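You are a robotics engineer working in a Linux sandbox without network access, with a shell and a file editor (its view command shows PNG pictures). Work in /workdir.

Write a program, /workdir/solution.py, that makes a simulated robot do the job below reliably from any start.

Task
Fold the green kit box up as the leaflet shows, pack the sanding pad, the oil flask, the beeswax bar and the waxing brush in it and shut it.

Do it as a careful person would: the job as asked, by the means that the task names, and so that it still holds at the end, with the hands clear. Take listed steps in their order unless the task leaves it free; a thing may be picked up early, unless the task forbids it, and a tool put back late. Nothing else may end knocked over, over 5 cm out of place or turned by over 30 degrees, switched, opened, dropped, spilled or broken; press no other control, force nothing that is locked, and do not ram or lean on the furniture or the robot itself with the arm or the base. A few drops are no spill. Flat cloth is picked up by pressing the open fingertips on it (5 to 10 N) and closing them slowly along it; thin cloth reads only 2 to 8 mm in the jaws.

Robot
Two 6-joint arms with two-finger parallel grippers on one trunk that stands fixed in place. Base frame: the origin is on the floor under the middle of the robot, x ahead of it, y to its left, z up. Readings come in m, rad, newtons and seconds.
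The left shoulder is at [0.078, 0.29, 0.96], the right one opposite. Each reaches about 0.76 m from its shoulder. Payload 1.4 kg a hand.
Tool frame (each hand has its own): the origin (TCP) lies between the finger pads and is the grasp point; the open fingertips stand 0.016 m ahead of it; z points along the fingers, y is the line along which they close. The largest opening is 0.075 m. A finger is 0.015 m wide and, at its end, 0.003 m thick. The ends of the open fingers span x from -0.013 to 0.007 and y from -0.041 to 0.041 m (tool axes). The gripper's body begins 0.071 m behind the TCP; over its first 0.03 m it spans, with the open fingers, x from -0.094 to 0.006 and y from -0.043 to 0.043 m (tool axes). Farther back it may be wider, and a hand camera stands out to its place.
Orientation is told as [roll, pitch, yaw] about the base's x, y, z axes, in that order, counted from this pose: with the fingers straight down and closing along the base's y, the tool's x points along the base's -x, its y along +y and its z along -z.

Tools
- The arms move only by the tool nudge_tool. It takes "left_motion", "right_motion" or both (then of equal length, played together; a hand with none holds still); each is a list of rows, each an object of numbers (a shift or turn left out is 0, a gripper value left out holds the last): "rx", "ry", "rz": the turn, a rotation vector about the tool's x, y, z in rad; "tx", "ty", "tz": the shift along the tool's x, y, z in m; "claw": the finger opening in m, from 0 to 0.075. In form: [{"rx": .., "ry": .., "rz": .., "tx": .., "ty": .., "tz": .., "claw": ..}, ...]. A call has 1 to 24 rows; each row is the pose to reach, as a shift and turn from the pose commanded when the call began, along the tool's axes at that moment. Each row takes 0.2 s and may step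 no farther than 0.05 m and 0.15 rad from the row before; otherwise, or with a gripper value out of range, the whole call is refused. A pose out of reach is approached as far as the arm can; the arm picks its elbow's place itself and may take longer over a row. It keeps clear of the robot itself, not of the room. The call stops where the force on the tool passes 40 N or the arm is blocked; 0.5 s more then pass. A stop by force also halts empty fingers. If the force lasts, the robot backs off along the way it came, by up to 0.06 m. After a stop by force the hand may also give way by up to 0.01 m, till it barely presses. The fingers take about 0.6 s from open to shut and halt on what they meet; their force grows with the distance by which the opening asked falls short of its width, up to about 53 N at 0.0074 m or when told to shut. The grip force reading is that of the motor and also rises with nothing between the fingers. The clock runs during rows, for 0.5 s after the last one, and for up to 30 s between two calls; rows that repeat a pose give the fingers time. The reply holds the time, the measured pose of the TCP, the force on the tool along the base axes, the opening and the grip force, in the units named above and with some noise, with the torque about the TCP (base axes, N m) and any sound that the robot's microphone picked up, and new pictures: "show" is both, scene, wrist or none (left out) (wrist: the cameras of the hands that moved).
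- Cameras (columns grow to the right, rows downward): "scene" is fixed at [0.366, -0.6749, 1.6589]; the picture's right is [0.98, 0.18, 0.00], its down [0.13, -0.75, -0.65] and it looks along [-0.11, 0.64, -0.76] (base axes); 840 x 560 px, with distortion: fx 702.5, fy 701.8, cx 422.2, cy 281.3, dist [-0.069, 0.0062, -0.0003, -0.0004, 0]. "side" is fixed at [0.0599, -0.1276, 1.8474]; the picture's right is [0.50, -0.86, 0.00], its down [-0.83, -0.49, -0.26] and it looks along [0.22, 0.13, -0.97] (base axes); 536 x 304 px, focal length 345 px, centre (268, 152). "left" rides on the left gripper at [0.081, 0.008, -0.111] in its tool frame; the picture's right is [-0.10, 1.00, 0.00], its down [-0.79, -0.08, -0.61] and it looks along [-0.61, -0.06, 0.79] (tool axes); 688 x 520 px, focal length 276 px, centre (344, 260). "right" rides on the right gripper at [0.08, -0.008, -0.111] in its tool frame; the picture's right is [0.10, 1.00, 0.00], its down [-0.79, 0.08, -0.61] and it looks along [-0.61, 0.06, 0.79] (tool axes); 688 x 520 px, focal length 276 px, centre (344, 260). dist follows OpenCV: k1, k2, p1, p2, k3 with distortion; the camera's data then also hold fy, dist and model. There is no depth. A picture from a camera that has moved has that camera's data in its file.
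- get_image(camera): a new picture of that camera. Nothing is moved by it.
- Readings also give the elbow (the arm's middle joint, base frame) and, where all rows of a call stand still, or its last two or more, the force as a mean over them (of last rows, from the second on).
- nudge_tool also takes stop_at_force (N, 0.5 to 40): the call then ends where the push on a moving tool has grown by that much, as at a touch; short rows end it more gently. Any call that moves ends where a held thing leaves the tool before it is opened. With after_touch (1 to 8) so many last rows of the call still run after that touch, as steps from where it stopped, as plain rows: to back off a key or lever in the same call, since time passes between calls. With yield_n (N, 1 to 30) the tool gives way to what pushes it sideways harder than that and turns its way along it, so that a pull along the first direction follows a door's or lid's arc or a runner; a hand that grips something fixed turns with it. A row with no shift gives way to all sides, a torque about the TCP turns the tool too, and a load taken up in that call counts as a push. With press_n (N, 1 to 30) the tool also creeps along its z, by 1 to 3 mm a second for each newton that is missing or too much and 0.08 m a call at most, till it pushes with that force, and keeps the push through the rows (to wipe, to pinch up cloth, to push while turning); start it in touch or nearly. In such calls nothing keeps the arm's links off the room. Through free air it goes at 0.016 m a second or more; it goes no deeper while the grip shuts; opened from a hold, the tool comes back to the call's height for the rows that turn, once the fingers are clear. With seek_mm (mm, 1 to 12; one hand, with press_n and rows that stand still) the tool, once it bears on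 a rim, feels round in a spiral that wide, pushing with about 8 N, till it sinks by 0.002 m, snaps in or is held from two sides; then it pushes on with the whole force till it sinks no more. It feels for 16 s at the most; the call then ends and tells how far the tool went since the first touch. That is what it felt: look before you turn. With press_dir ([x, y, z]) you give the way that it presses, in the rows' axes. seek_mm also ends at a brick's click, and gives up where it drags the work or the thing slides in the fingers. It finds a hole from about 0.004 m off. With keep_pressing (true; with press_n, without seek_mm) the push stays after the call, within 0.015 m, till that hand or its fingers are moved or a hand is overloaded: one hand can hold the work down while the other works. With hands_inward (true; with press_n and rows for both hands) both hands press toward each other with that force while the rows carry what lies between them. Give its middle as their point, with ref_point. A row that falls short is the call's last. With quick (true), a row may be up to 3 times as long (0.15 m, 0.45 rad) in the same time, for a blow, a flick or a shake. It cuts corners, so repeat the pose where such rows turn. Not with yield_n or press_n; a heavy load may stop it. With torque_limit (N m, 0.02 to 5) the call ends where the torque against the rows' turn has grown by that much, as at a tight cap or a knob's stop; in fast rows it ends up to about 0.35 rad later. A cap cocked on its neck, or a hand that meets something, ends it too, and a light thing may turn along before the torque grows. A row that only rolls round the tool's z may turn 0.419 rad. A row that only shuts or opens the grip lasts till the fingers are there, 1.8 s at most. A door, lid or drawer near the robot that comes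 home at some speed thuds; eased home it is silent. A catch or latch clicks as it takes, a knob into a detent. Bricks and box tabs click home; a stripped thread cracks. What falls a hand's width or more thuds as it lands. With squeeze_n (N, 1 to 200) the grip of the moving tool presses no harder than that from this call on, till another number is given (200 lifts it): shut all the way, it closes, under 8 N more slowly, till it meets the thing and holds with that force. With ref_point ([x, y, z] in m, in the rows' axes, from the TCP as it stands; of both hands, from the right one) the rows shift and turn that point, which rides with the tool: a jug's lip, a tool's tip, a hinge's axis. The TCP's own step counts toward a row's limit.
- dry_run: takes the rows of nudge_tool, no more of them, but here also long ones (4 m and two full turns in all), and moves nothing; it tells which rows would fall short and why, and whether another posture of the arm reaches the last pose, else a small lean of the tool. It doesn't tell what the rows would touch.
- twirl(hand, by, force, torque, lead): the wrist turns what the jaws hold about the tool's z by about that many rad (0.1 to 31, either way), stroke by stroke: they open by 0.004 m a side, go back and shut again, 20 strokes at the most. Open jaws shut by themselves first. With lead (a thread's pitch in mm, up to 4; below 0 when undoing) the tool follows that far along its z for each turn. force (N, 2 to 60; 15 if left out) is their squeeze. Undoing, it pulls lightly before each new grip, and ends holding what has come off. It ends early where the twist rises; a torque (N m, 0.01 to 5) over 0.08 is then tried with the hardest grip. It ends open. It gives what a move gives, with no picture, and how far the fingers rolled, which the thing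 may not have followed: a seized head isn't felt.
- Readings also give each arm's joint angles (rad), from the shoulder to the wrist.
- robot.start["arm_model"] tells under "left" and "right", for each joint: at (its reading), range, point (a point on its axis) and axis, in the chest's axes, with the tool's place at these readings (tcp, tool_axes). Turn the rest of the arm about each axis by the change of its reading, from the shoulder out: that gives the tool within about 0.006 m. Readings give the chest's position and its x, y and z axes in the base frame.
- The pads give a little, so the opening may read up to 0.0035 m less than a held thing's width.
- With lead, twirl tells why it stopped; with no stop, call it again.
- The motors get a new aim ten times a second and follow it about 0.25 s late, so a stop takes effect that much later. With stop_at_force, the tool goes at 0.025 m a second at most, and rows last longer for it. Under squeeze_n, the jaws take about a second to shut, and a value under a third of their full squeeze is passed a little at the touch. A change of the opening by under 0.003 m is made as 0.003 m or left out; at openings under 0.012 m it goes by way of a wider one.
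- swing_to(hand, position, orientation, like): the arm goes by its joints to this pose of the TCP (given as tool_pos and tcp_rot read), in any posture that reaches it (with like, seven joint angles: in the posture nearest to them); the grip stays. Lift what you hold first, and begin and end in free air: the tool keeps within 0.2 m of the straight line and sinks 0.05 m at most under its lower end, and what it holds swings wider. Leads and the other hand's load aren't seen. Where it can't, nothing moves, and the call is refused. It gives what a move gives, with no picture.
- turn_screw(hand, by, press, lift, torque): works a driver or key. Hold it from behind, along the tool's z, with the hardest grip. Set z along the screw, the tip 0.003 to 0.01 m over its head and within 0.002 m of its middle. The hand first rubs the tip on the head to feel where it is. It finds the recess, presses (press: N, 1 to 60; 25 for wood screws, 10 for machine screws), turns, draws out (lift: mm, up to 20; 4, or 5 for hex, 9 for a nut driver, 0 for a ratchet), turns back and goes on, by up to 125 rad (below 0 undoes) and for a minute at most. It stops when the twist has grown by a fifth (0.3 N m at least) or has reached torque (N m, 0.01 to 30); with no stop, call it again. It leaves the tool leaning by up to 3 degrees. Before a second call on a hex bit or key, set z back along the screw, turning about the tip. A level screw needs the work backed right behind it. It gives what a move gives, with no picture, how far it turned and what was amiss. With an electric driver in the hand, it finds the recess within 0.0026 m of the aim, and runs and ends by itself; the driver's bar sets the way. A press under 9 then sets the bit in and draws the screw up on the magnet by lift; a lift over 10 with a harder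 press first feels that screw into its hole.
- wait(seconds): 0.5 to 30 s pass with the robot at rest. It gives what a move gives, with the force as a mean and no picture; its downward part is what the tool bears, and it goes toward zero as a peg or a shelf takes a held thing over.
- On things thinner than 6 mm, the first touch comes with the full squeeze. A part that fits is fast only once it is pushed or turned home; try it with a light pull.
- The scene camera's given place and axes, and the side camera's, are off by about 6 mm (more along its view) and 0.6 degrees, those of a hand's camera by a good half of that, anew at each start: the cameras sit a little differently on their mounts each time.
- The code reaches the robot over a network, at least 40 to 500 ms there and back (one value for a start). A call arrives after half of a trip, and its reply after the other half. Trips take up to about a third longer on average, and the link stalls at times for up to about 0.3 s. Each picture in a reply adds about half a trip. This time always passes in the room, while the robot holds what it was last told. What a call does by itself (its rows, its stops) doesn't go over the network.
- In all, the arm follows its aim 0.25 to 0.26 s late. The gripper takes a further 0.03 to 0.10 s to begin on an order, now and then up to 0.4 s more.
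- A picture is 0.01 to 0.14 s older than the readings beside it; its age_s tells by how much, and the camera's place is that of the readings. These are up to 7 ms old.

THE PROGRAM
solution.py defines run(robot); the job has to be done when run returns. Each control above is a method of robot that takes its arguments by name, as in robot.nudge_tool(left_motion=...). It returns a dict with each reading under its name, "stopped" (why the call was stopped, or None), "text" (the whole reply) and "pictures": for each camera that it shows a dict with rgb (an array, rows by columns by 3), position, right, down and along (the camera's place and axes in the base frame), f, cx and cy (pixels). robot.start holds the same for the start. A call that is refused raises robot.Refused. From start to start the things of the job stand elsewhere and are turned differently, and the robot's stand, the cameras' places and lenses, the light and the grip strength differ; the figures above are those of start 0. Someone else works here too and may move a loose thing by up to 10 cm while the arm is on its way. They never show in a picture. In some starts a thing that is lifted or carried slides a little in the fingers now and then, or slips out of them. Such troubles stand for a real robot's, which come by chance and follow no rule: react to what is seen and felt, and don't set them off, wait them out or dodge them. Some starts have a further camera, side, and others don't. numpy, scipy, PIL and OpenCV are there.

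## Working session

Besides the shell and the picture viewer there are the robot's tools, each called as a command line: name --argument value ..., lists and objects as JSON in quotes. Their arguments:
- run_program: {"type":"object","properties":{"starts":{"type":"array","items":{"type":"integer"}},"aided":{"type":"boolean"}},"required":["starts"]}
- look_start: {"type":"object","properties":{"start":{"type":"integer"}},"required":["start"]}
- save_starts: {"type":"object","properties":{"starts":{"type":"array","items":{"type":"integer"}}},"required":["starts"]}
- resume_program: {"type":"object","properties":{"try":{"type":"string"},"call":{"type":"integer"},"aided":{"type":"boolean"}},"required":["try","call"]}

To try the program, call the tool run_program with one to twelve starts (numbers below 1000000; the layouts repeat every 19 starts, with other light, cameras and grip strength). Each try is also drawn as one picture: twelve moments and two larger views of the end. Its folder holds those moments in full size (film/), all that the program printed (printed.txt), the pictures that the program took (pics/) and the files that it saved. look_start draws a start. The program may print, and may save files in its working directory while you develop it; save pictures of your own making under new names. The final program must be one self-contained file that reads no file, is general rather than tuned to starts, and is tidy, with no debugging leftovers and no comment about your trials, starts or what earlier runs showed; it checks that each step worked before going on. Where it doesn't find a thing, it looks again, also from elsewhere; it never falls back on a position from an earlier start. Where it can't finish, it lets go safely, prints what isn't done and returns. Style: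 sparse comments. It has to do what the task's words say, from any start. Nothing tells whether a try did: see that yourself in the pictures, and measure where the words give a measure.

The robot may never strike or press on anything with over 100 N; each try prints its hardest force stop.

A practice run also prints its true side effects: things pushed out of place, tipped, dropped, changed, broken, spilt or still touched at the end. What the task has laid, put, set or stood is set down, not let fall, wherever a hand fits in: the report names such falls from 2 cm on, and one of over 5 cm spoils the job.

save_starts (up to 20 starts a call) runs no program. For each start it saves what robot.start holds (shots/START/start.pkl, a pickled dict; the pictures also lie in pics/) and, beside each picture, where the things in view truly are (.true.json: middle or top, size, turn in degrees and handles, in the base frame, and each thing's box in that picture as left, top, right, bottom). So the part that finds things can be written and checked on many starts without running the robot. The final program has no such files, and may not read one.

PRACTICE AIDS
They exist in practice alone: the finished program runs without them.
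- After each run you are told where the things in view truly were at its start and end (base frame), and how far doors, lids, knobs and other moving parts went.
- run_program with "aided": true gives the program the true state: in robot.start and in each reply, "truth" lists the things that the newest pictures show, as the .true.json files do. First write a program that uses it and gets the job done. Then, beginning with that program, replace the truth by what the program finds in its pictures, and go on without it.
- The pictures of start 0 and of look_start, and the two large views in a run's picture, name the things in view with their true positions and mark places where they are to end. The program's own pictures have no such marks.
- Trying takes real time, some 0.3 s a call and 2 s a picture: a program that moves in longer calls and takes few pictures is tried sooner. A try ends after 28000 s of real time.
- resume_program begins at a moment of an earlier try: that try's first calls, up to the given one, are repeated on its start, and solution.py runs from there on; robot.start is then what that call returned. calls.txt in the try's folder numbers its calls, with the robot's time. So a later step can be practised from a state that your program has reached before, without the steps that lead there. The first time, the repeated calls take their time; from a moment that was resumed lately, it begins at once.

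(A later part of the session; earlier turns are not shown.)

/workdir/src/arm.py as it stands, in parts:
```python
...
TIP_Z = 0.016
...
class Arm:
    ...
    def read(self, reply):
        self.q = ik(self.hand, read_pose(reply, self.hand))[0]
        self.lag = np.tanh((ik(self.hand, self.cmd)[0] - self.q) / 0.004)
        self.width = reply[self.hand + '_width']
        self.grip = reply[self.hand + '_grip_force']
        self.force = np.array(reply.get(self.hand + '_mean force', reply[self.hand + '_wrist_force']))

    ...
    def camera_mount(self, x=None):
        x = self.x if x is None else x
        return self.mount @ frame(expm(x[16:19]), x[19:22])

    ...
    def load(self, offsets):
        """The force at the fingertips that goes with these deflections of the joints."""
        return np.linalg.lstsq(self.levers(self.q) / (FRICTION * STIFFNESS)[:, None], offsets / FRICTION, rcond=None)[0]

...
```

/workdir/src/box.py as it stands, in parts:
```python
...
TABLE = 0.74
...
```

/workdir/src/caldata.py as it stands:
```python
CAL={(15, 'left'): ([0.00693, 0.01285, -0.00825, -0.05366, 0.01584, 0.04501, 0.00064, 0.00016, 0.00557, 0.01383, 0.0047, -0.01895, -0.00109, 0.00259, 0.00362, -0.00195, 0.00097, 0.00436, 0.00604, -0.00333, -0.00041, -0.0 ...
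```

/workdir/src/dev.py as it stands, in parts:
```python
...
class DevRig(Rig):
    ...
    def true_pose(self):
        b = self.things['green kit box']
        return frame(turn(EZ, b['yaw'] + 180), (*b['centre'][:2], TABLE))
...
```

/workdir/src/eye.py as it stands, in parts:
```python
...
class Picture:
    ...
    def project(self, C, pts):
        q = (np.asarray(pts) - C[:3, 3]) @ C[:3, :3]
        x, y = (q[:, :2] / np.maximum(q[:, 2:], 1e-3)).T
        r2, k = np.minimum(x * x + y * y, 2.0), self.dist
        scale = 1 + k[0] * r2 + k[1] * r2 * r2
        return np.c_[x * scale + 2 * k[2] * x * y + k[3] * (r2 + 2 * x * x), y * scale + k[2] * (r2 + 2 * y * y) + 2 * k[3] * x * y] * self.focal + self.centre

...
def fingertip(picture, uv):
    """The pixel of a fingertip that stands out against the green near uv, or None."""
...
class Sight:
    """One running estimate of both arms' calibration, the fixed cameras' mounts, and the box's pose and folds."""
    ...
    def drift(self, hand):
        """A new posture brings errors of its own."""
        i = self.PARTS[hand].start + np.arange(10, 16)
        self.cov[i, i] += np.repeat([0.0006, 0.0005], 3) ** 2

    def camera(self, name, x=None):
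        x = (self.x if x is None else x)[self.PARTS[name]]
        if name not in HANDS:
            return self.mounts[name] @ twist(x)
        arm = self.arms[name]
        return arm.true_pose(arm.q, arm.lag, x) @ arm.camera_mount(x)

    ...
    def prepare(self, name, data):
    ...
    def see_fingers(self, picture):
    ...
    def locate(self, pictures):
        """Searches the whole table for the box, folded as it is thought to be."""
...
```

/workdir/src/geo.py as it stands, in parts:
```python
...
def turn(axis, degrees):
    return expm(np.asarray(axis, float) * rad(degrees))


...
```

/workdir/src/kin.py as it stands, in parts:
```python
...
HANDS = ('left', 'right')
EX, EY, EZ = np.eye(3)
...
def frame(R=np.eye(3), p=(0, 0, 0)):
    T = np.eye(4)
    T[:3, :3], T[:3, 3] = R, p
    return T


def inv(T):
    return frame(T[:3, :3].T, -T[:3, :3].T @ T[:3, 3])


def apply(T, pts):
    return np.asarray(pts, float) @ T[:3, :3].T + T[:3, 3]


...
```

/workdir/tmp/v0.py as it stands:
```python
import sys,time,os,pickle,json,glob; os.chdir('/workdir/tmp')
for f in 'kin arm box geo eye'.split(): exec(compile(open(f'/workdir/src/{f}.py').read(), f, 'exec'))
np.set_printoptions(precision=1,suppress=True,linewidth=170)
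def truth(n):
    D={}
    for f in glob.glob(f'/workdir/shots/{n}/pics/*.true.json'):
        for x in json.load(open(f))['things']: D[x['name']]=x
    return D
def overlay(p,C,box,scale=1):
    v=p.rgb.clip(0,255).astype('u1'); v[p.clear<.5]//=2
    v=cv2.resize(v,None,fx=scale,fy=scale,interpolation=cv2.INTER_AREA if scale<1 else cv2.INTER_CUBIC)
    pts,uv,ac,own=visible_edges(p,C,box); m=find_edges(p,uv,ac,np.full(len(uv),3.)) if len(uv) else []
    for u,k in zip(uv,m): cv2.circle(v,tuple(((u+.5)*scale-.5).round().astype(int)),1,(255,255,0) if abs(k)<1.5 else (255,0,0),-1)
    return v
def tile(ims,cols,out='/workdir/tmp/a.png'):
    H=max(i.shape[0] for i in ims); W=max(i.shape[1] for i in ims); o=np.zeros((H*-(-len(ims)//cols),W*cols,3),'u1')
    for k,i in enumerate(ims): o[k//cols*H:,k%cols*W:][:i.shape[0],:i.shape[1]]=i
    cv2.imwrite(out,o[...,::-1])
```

View /workdir/tmp/a.png

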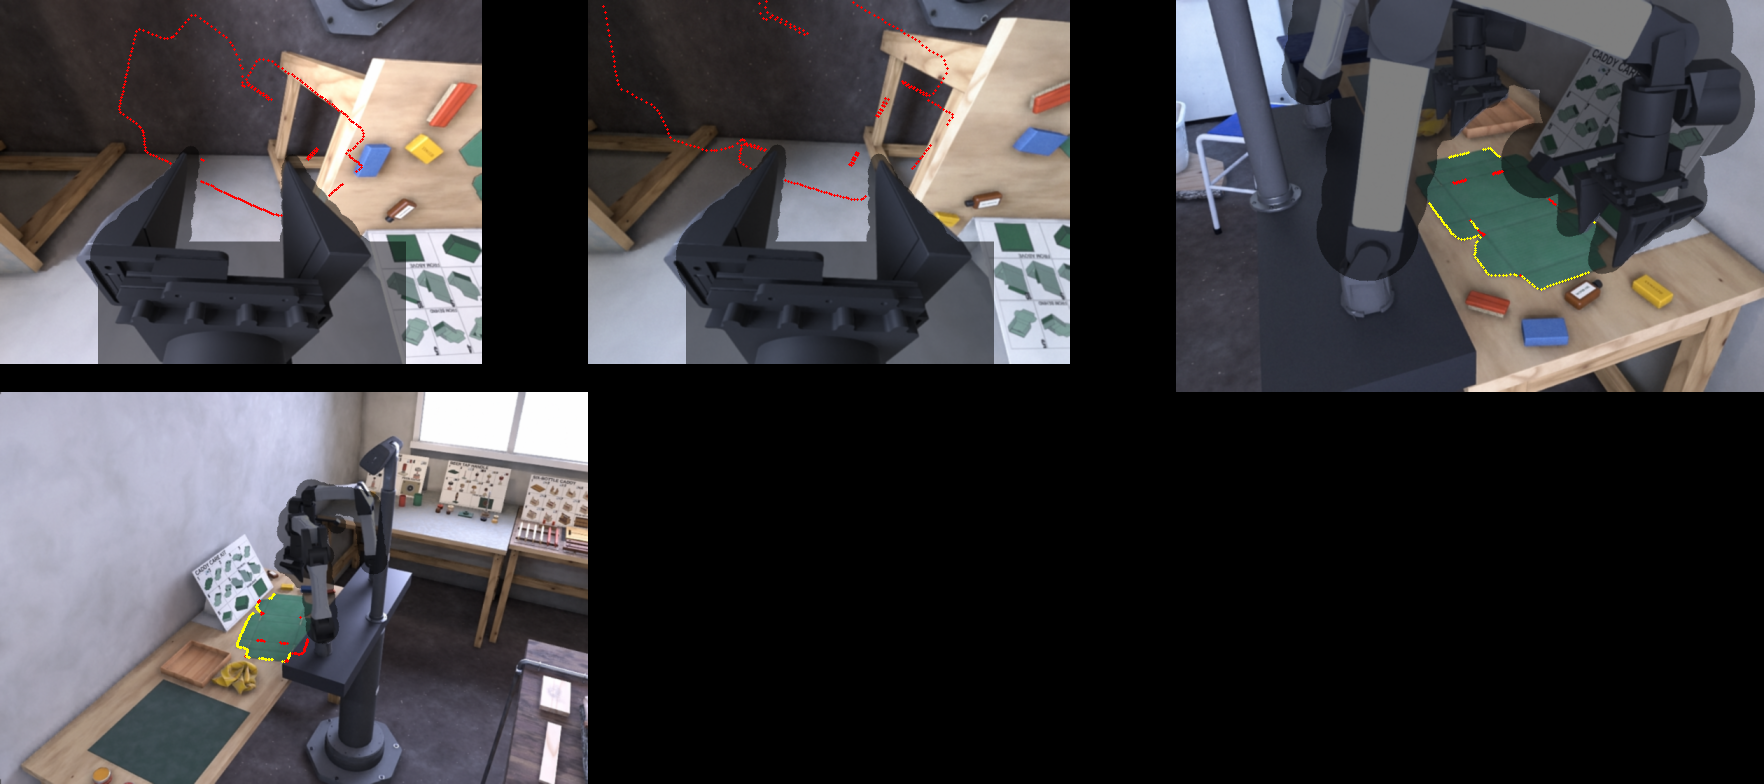

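```bash
cd /workdir; cat > tmp/v2.py <<'E'
exec(open('/workdir/tmp/v0.py').read()); exec(open('/workdir/src/caldata.py').read())
ims=[]
for n in (15,9):
    L=pickle.load(open(f'/workdir/runs/003_start{n}/log.pkl','rb')); st=L[0]['reply']; b=st['truth'][0]
    Bt=frame(turn(EZ,b['yaw']+180),(*b['centre'][:2],TABLE))
    arms={h:Arm(h,st) for h in HANDS}; S=Sight(arms,st['pictures'])
    P={c:S.prepare(c,d) for c,d in st['pictures'].items()}
    S.locate([(p,S.camera(c)) for c,p in P.items()])
    for c in ('scene','side','left','right'): S.fit(P[c])
    for e in L[1:]:
        for h,d in e['reply']['pictures'].items():
            a=arms[h]; a.cmd=e['cmd'][h]; a.read(e['reply']); S.drift(h)
            tip=lambda: apply(inv(S.box.pose)@a.pose,(0,0,TIP_Z))
            ref=apply(inv(Bt)@a.true_pose(a.q,a.lag,np.array(CAL[n,h][0])),(0,0,TIP_Z))
            t0=tip(); p=S.prepare(h,d); tips=[]
            for side in (1,-1) if a.width>.03 else (0,):
                u=p.project(a.camera_mount(np.array(CAL[n,h][0])),[APEX+[0,side*(a.width/2+APEX_Y),0]])[0]; v=fingertip(p,u)
                if v is not None: tips.append((side,(v-u).round(1).tolist()))
            S.see_fingers(p); f=S.fit(p)
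            print(n,h[0],f'{f:.2f}/{S.last[2]}/{S.last[3]:.0f}','corr',(tip()-t0)*1000,'vs off',(tip()-ref)*1000,tips)
    for h in HANDS: print((arms[h].x-CAL[n,h][0])*1000)
E
python3 tmp/v2.py | awk 'NR<=34 || NR%3==0 || NR>66'
```

```text
15 l 0.89/213/9 corr [-3.   4.5  3.8] vs off [-1.6 -2.9 -0.4] []
15 l 0.94/238/1 corr [-0.4  3.3  2. ] vs off [-1.8  0.4  1. ] [(1, [1.9, 0.0]), (-1, [-2.4, 0.5])]
15 l 0.99/159/2 corr [ 0.9 -0.5 -0.6] vs off [0.5 0.6 1. ] [(0, [-0.1, 0.0])]
15 l 0.96/174/3 corr [ 0.8  0.9 -0.1] vs off [0.5 1.1 0.1] []
15 l 0.99/139/1 corr [ 0.3 -0.9  0.1] vs off [0.5 1.2 0.7] [(0, [0.1, 0.0])]
15 l 0.99/175/0 corr [-0.1  0.3  0.4] vs off [1.  0.9 1.3] [(1, [2.1, 0.2])]
15 l 0.97/162/1 corr [-0.8 -0.2 -0.3] vs off [0.1 1.  0.7] [(0, [-0.0, 0.0])]
15 l 0.91/217/1 corr [ 0.5  0.5 -0.1] vs off [-0.3  1.4  0.4] [(-1, [-2.0, 0.5])]
15 l 0.91/129/3 corr [-0.4 -1.  -1.1] vs off [-0.1  1.1 -0.2] []
15 l 0.86/151/1 corr [ 0.1 -0.7 -0.1] vs off [-0.   0.2 -0.5] []
15 l 0.89/209/1 corr [-0.2 -0.2  0.4] vs off [-0.6 -0.3 -0.2] []
15 l 0.92/158/2 corr [-0.7 -0.5  0.8] vs off [-0.6 -0.8  0.5] [(-1, [-2.4, 1.2])]
15 l 0.90/268/1 corr [ 0.2  0.5 -0.4] vs off [-0.9  0.1  0.4] [(0, [0.8, 1.0])]
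15 l 0.88/185/1 corr [-0.4 -0.1  0.8] vs off [-0.7 -0.3  0.8] [(1, [2.6, 0.8])]
15 l 0.86/160/1 corr [-0.7  0.4 -0.2] vs off [-1.   0.2  0.8] []
15 l 0.86/209/0 corr [0.  0.1 0.3] vs off [-1.3  0.2  1. ] [(1, [1.8, -0.2]), (-1, [-2.2, 0.5])]
15 r 0.93/199/2 corr [ 1.8 -2.4 -0.6] vs off [ 2.5  2.6 -4.6] [(0, [-0.1, -0.5])]
15 r 0.00/199/2 corr [-1.9 -1.8  3.3] vs off [ 1.7  0.4 -3.7] [(-1, [-1.6, 0.8])]
15 r 0.92/124/3 corr [-0.3  0.5  1.2] vs off [ 0.9  0.8 -1.4] [(0, [0.3, -0.5])]
15 r 0.81/129/1 corr [-0.1 -0.5  1.4] vs off [ 0.7 -0.4 -0.4] [(1, [2.1, 0.5])]
15 r 0.90/143/4 corr [-0.4  2.1 -0.4] vs off [-0.4  1.  -0.7] []
15 r 0.91/180/1 corr [ 0.1 -0.4 -0.1] vs off [-0.5  0.4  0.2] [(-1, [-2.1, 0.2])]
15 r 0.89/132/2 corr [ 0.4 -0.7 -0.5] vs off [ 0.4  0.7 -0.8] []
15 r 0.92/115/0 corr [-0.  -0.2  0.4] vs off [ 0.1 -0.  -0.2] [(1, [2.0, 0.0])]
15 r 0.94/169/1 corr [-0.6 -0.4  0.5] vs off [ 0.   0.6 -0.2] [(0, [0.3, 1.5])]
15 r 0.95/188/0 corr [-0.  -0.4  0.1] vs off [0.1 0.1 0.4] [(-1, [-2.3, -0.5])]
15 r 0.88/57/0 corr [0.1 0.3 0.2] vs off [ 0.1  0.1 -0.3] []
15 r 0.89/219/1 corr [-0.1  0.4 -0.1] vs off [-0.3  0.5  0.7] [(-1, [-1.8, 0.5])]
15 r 0.92/141/1 corr [ 0.5 -0.  -0.2] vs off [ 0.3 -0.   0.5] []
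15 r 0.90/235/0 corr [-0.4 -0.1  0.1] vs off [-0.3  0.1  0.9] [(1, [1.9, 0.5]), (-1, [-2.2, 0.5])]
15 r 0.88/86/1 corr [ 0.6  0.2 -0.1] vs off [ 0.7  0.5 -0.6] []
15 r 0.96/160/0 corr [-0.1 -0.5  0.1] vs off [ 0.3 -0.4  0.7] [(1, [2.2, 0.0]), (-1, [-2.1, -0.8])]
[ -1.  -10.3   5.5  -2.2  -1.6   0.7   0.4  -0.    4.4   4.8  -0.5   1.6   1.9  -3.   -2.1   0.9   2.5  -0.4  -1.1   0.1  -0.1   2.2]
[  0.6  -0.2   4.9 -10.4  -0.1  -1.2   0.2   0.8   3.7   6.2   0.4  -0.5  -0.6   0.2  -0.1   3.4   1.1  -1.2   0.1   0.3  -0.2   1.4]
9 l 0.93/249/2 corr [0.6 0.6 1. ] vs off [-1.8  2.   1.9] [(1, [2.0, 0.5]), (-1, [-2.1, 0.5])]
9 l 0.98/149/2 corr [-0.1 -0.7 -0.5] vs off [0.4 1.  1. ] [(0, [0.1, 0.2])]
9 l 0.90/222/1 corr [ 0.5  0.6 -0.3] vs off [0.4 2.1 0.7] [(1, [2.6, 0.8])]
9 l 0.88/214/1 corr [-0.1  0.6 -0.2] vs off [-0.8  1.  -0.1] []
9 l 0.95/175/1 corr [-0.2  0.   0.6] vs off [-1.3  0.4  1. ] [(1, [2.2, 0.0])]
9 r 0.86/242/7 corr [-9.7 -1.  -2.1] vs off [ 1.2  0.6 -1.5] [(0, [0.0, -0.5])]
9 r 0.89/121/1 corr [ 0.3 -0.4  0.4] vs off [ 0.5 -0.9  0.7] [(1, [2.3, 0.0])]
9 r 0.98/84/1 corr [-1.1 -0.6  0.5] vs off [-0.8  0.7  0.9] [(0, [-0.1, -0.2])]
9 r 0.95/183/0 corr [ 0.  -0.1 -0.1] vs off [-0.4 -0.6 -0.1] []
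9 r 0.92/126/2 corr [-0.4  0.9  0.2] vs off [ 0.1 -0.2 -0. ] []
9 r 0.89/219/2 corr [-1.   0.4  0.2] vs off [-0.8  1.   0.8] [(1, [1.7, 0.5]), (-1, [-2.1, 0.0])]
[ 0.4 -8.9  1.8 -0.7 -1.6  0.9  0.3  0.3  4.   4.4 -0.5  0.1  8.5 -7.9 -5.8  0.2  2.7  0.7 -1.6 -0.3 -0.   2.4]
[ 7.1  4.1 -3.5 -0.4 -0.3 -3.  -0.   0.9  1.5  8.1  1.7 -4.  -0.3 -1.5 -1.4  1.4  2.2 -0.3  1.6  0.3  0.1  1.5]
```

```bash
cd /workdir; ls; ls src tmp runs; wc -l src/*.py; cat mk.sh res.sh
```

```text
__pycache__
mk.sh
old
pics
res.sh
runs
sheet.py
shots
sim.py
solution.py
src
start0
tmp
runs:
002_start0
003_start15
003_start9
004_start15
005_start15
006_start15
007_start15
008_start15
009_start15
010_start15
011_start15
012_start15
013_start15
014_start15
015_start15
016_start15
017_start15
018_start15

src:
arm.py
box.py
caldata.py
dev.py
eye.py
fold.py
geo.py
kin.py
ops0.py
p1.py
p2.py
rig.py
rig2.py
vis0.py

tmp:
a.png
avg.py
cal.pkl
cal.py
ck_dragged_16.txt
ck_dragged_9.txt
ck_held_106.txt
ck_held_72.txt
ck_near_101.txt
ck_near_129.txt
ck_near_183.txt
ck_tried_51.txt
ck_tried_58.txt
err.py
fake.py
geo.py
hand.py
lab.py
m0.png
m1.png
m2.png
m3.png
m4.png
offcal.py
rec.py
rect.py
s1.py
s2.py
s3.py
s4.py
s5.py
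st_ears.pkl
st_sides.pkl
st_tray.pkl
t.py
tips.py
top.py
v0.py
v1.py
v2.py
  121 src/arm.py
   78 src/box.py
    2 src/caldata.py
   76 src/dev.py
  287 src/eye.py
  275 src/fold.py
   58 src/geo.py
  100 src/kin.py
   40 src/ops0.py
   17 src/p1.py
    7 src/p2.py
  184 src/rig.py
  102 src/rig2.py
   70 src/vis0.py
 1417 total
#!/bin/bash
cd /workdir; for f in "$@"; do cat src/$f.py; done > solution.py; python3 -m py_compile solution.py
#!/bin/bash
# res.sh RUN MARK files... : build with a saved state
f=$(ls /workdir/runs/$1*/ck_$2_*.txt); echo $f; shift 2
cd /workdir; ./mk.sh "$@"; echo "STATE = '$(cat $f)'" >> solution.py
```

```bash
cd /workdir; cat src/kin.py src/arm.py src/box.py
```

```text
from itertools import product

import numpy as np
import cv2
from scipy.ndimage import map_coordinates
from scipy.spatial import ConvexHull
from scipy.spatial.distance import cdist
from scipy.spatial.transform import Rotation as Rot

HANDS = ('left', 'right')
EX, EY, EZ = np.eye(3)
DOWN = np.diag([-1.0, 1.0, -1.0])
rad, deg = np.radians, np.degrees


def unit(v):
    v = np.asarray(v, float)
    return v / np.linalg.norm(v)


def expm(w):
    return cv2.Rodrigues(np.asarray(w, float))[0]


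def logm(R):
    return Rot.from_matrix(R).as_rotvec()


def frame(R=np.eye(3), p=(0, 0, 0)):
    T = np.eye(4)
    T[:3, :3], T[:3, 3] = R, p
    return T


def inv(T):
    return frame(T[:3, :3].T, -T[:3, :3].T @ T[:3, 3])


def apply(T, pts):
    return np.asarray(pts, float) @ T[:3, :3].T + T[:3, 3]


def wrap(a):
    return (a + np.pi) % (2 * np.pi) - np.pi


# ---------------------------------------------------------------- arm kinematics
# joints: base yaw, shoulder, elbow, wrist pitch, wrist yaw, roll
UPPER, FORE, FORE_BEND, WRIST = 0.264, 0.2523, 0.2417, 0.074
TOOL_OFFSET = np.array([0.044, 0.0, 0.1667])
Q_LOW = np.array([-2.55, -1.53, 0.27, -1.535, -1.535, -2.059])
Q_HIGH = np.array([2.55, 2.05, 3.05, 1.535, 1.535, 2.059])
BASES = {'left': np.array([0.06, 0.3, 0.96]), 'right': np.array([0.06, -0.3, 0.96])}


def chain(hand, q):
    """The tool's pose, and a point and the axis of each joint."""
    R = expm(EZ * q[0])
    side = R[:, 1]
    pts = [BASES[hand], BASES[hand] + 0.02 * R[:, 0]]
    pts.append(pts[1] + UPPER * (R @ [np.sin(q[1]), 0, np.cos(q[1])]))
    a = q[1] + q[2] - FORE_BEND
    pts.append(pts[2] + FORE * (R @ [np.sin(a), 0, np.cos(a)]))
    R = R @ expm(EY * (q[1] + q[2] + q[3]))
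    pts += 2 * [pts[3] + WRIST * R[:, 2]]
    axes = [EZ, side, side, side, R[:, 0]]
    R = R @ expm(EX * q[4]) @ expm(EZ * q[5])
    axes.append(R[:, 2])
    return frame(R, pts[4] + R @ TOOL_OFFSET), np.array(pts), np.array(axes)


def fk(hand, q):
    return chain(hand, q)[0]


def ik(hand, T):
    """Joint angles of a tool pose, and the length by which the arm falls short (below 0: to spare)."""
    R = T[:3, :3]
    w = T[:3, 3] - R @ TOOL_OFFSET - BASES[hand]
    yaw = np.arctan2(w[1], w[0])
    L = expm(-EZ * yaw) @ R
    pitch = np.arctan2(L[0, 2], L[2, 2]) % (2 * np.pi)
    swing = -np.arcsin(np.clip(L[1, 2], -1, 1))
    roll = np.arctan2(L[1, 0], L[1, 1])
    r = np.hypot(w[0], w[1]) - 0.02 - WRIST * np.sin(pitch)
    h = w[2] - WRIST * np.cos(pitch)
    d = np.hypot(r, h)
    bend = np.arccos(np.clip((d * d - UPPER ** 2 - FORE ** 2) / (2 * UPPER * FORE), -1, 1))
    shoulder = np.arctan2(r, h) - np.arctan2(FORE * np.sin(bend), UPPER + FORE * np.cos(bend))
    elbow = bend + FORE_BEND
    return np.array([yaw, shoulder, elbow, pitch - shoulder - elbow, swing, roll]), d - UPPER - FORE


def jacobian(hand, q):
    T, pts, axes = chain(hand, q)
    return np.vstack([np.cross(axes, T[:3, 3] - pts).T, axes.T])


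def read_pose(reply, hand):
    return frame(Rot.from_euler('xyz', reply[hand + '_tcp_rot']).as_matrix() @ DOWN, reply[hand + '_tool_pos'])


# ---------------------------------------------------------------- true arm pose from the readings
FRICTION = np.array([4.5, 12.0, 10.0, 7.5, 7.5, 7.0]) / 1000
STIFFNESS = np.array([75.0, 75.0, 80.0, 14.0, 12.0, 10.0])
BACKLASH = np.array([3.4, 0.7, 0.3, 0.3, 0.8, 0.7]) / 1000
# joint offsets, sag per N m, base turn and shift, camera turn and shift
PRIOR_MEAN = np.r_[np.zeros(6), 0.001, 0.001, 0.01, 0.01, np.zeros(12)]
PRIOR_SD = np.r_[[0.015] * 3, [0.045] * 3, 0.001, 0.0015, 0.005, 0.008, [0.006] * 3, [0.003] * 3, [0.005] * 3, [0.003] * 3]
TIP_Z = 0.016


def gravity_torques(hand, q):
    T, pts, axes = chain(hand, q)
    mass = np.array([1.47, 0.98, 0.47, 0.4, 0.9])
    at = np.array([(pts[1] + pts[2]) / 2, (pts[2] + pts[3]) / 2, pts[3], pts[4], apply(T, [-0.044, 0, -0.11])])
    out = []
    for j in range(1, 5):
        lever = mass[j - 1:] @ (at[j - 1:] - pts[j])
        out.append(9.81 * (lever[0] * axes[j][1] - lever[1] * axes[j][0]))
    return np.array(out)


class Arm:
    def __init__(self, hand, start):
        self.hand = hand
        self.x = PRIOR_MEAN.copy()
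        self.mount = inv(read_pose(start, hand)) @ cam_pose(start['pictures'][hand])
        self.resync(start)
        self.read(start)

    def resync(self, reply):
        self.cmd = read_pose(reply, self.hand)
        self.aim = self.spring = ik(self.hand, self.cmd)[0]
        self.way, self.bias, self.fade = np.zeros((3, 6))

    def read(self, reply):
        self.q = ik(self.hand, read_pose(reply, self.hand))[0]
        self.lag = np.tanh((ik(self.hand, self.cmd)[0] - self.q) / 0.004)
        self.width = reply[self.hand + '_width']
        self.grip = reply[self.hand + '_grip_force']
        self.force = np.array(reply.get(self.hand + '_mean force', reply[self.hand + '_wrist_force']))

    def true_pose(self, q, lag, x=None, load=None):
        x = self.x if x is None else x
        load = gravity_torques(self.hand, q) if load is None else load
        return frame(expm(x[10:13]), x[13:16]) @ fk(self.hand, q + x[:6] + np.r_[0, x[6:10] * load, 0] - BACKLASH * lag)

    def camera_mount(self, x=None):
        x = self.x if x is None else x
        return self.mount @ frame(expm(x[16:19]), x[19:22])

    @property
    def pose(self):
        return self.true_pose(self.q, self.lag)

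    @property
    def goal(self):
        return self.true_pose(self.aim, np.zeros(6))

    def joints_for(self, T):
        x = self.x
        q, short = ik(self.hand, inv(frame(expm(x[10:13]), x[13:16])) @ T)
        return q - x[:6] - np.r_[0, x[6:10] * gravity_torques(self.hand, q), 0], short

    def command(self, step):
        """The pose to command so that the soft joints come to the step's pose, or push from there with its force."""
        q, short = self.joints_for(step.T)
        if short > 0.02 or (q < Q_LOW - 0.15).any() or (q > Q_HIGH + 0.15).any():
            raise Trouble(f'a pose is out of the {self.hand} arm\'s reach')
        self.bias = np.where(np.abs(self.bias) > np.abs(self.fade), self.bias - self.fade, 0)
        spring = q + self.bias
        if step.push is not None:
            spring = spring + self.levers(q, step.point) @ step.push / STIFFNESS
        self.way = np.clip(self.way + (spring - self.spring) / 0.004, -1, 1)
        self.aim, self.spring = q, spring
        return fk(self.hand, np.clip(spring + (FRICTION + BACKLASH) * self.way, Q_LOW, Q_HIGH))

    def levers(self, q, point=(0, 0, TIP_Z)):
        T, pts, axes = chain(self.hand, q)
        return np.cross(axes, apply(T, point) - pts)

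    def load(self, offsets):
        """The force at the fingertips that goes with these deflections of the joints."""
        return np.linalg.lstsq(self.levers(self.q) / (FRICTION * STIFFNESS)[:, None], offsets / FRICTION, rcond=None)[0]

    def make_up(self, gain, limit):
        self.bias = self.bias + gain * (self.aim - self.q + BACKLASH * self.lag)
        self.bias *= min(1.0, limit / (np.linalg.norm(self.load(self.bias)) + 1e-9))

    def rows(self, targets):
        out = []
        for T, claw in targets:
            D = inv(self.cmd) @ T
            out.append(dict(zip(('tx', 'ty', 'tz', 'rx', 'ry', 'rz'), map(float, np.r_[D[:3, 3], logm(D[:3, :3])]))))
            if claw is not None:
                out[-1]['claw'] = float(np.clip(claw, 0, OPEN))
        self.cmd = targets[-1][0]
        return out


def between(A, B, t):
    return frame(A[:3, :3] @ expm(logm(A[:3, :3].T @ B[:3, :3]) * t), A[:3, 3] + (B[:3, 3] - A[:3, 3]) * t)


def line(A, B, step=0.03, turn=0.12):
    n = int(max(np.linalg.norm(B[:3, 3] - A[:3, 3]) / step, np.linalg.norm(logm(A[:3, :3].T @ B[:3, :3])) / turn)) + 1
    return [between(A, B, (i + 1) / n) for i in range(n)]


def tool(z, x=None, y=None):
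    """Tool axes with z along z and with x or y as near as can be to the given way."""
    z = unit(z)
    x = np.cross(y, z) if x is None else np.asarray(x, float)
    x = unit(x - z * (x @ z))
    return np.c_[x, np.cross(z, x), z]


def at_point(R, point, own=(0, 0, TIP_Z)):
    """The tool pose with axes R that puts the hand's own point at the given point."""
    return frame(R, np.asarray(point, float) - R @ np.asarray(own, float))


# ---------------------------------------------------------------- the box
# Flat, in mm: the base's middle is the origin, the front wall lies toward +y and the lid toward -y.
TABLE = 0.74
CARD = 0.003


def panel_table():
    """For each panel: its parent, a point of its crease, the way it runs from there, and its outline."""
    def rect(x0, x1, y0, y1):
        return [(x0, y0), (x1, y0), (x1, y1), (x0, y1)]
    wing = [(87.1, -134), (96, -136), (105.5, -142.3), (114.5, -152.8), (123.3, -166.5), (131.8, -183), (131.8, -242.4), (87.1, -259.5)]
    ear = [(95, 70.8), (142.6, 70.8), (142.6, 112), (132.7, 131), (95, 131)]
    table = {
        'base': (None, (0, 0), (1, 0), rect(-91.5, 91.5, -74.1, 74.1)),
        'front wall': ('base', (0, 74.1), (0, 1), rect(-92.8, 92.8, 74.1, 127)),
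        'wall top': ('front wall', (0, 127), (0, 1), rect(-88.8, 88.8, 127, 134)),
        'inner wall': ('wall top', (0, 134), (0, 1), [(-88.6, 134), (88.6, 134), (85.3, 186), (-85.3, 186)]),
        'back wall': ('base', (0, -74.1), (0, -1), rect(-91.8, 91.8, -127.1, -74.1)),
        'lid': ('back wall', (0, -127.1), (0, -1), rect(-87.3, 87.3, -264.9, -127.1)),
        'flap': ('lid', (0, -264.9), (0, -1), [(-82, -264.9), (82, -264.9), (71.5, -309.4), (-71.5, -309.4)])}
    for s, name in ((1, 'left'), (-1, 'right')):
        table[name + ' side'] = ('base', (91.5 * s, 0), (s, 0), rect(91.5 * s, 144.6 * s, -72.2, 72.2))
        table[name + ' wing'] = ('lid', (87.1 * s, -212), (s, 0), [(x * s, y) for x, y in wing])
        for t, end in ((1, 'front'), (-1, 'back')):
            table[f'{name} {end} ear'] = (name + ' side', (118.8 * s, 70.8 * t), (0, t), [(x * s, y * t) for x, y in ear])
    return table


class Panel:
    """Its own frame lies in the crease, x running out along the card and z out of its inner face."""

    def __init__(self, parent, pivot, out, outline):
        self.parent = parent
        self.flat = frame(np.c_[[*out, 0], [-out[1], out[0], 0], EZ], np.r_[pivot, 1.5] / 1000)
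        self.outline = apply(inv(self.flat), np.c_[outline, np.full(len(outline), 1.5)] / 1000)
        self.low, self.high = self.outline.min(0) - EZ * CARD / 2, self.outline.max(0) + EZ * CARD / 2
        self.length = self.high[0]


PANELS = {name: Panel(*entry) for name, entry in panel_table().items()}
LINKS = {name: inv(PANELS[p.parent].flat) @ p.flat if p.parent else p.flat for name, p in PANELS.items()}


def bend(angle):
    c, s = np.cos(rad(angle)), np.sin(rad(angle))
    return frame([[c, 0, -s], [0, 1, 0], [s, 0, c]])


def kept_angle(angle):
    """What a crease keeps of a fold."""
    return max(0.0, 0.56 * (angle - 12), 0.65 * angle - 14.4)


class Box:
    def __init__(self, pose, angles=None):
        self.pose, self.angles = pose, dict(angles or dict.fromkeys(PANELS, 0.0))
        self.frames = {}
        for name, panel in PANELS.items():
            self.frames[name] = self.frames.get(panel.parent, pose) @ LINKS[name] @ bend(self.angles[name])

    def folded(self, angles):
        return Box(self.pose, {**self.angles, **angles})

    def moved(self, pose):
        return Box(pose, self.angles)

    def crease(self, name):
        return self.frames[PANELS[name].parent] @ LINKS[name]

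    def gaps(self, spheres, names=PANELS):
        out = np.full(len(spheres), 1.0)
        for name in names:
            F, panel = self.frames[name], PANELS[name]
            p = (spheres[:, :3] - F[:3, 3]) @ F[:3, :3]
            out = np.minimum(out, np.linalg.norm(p - np.clip(p, panel.low, panel.high), axis=1))
        return out - spheres[:, 3]
```

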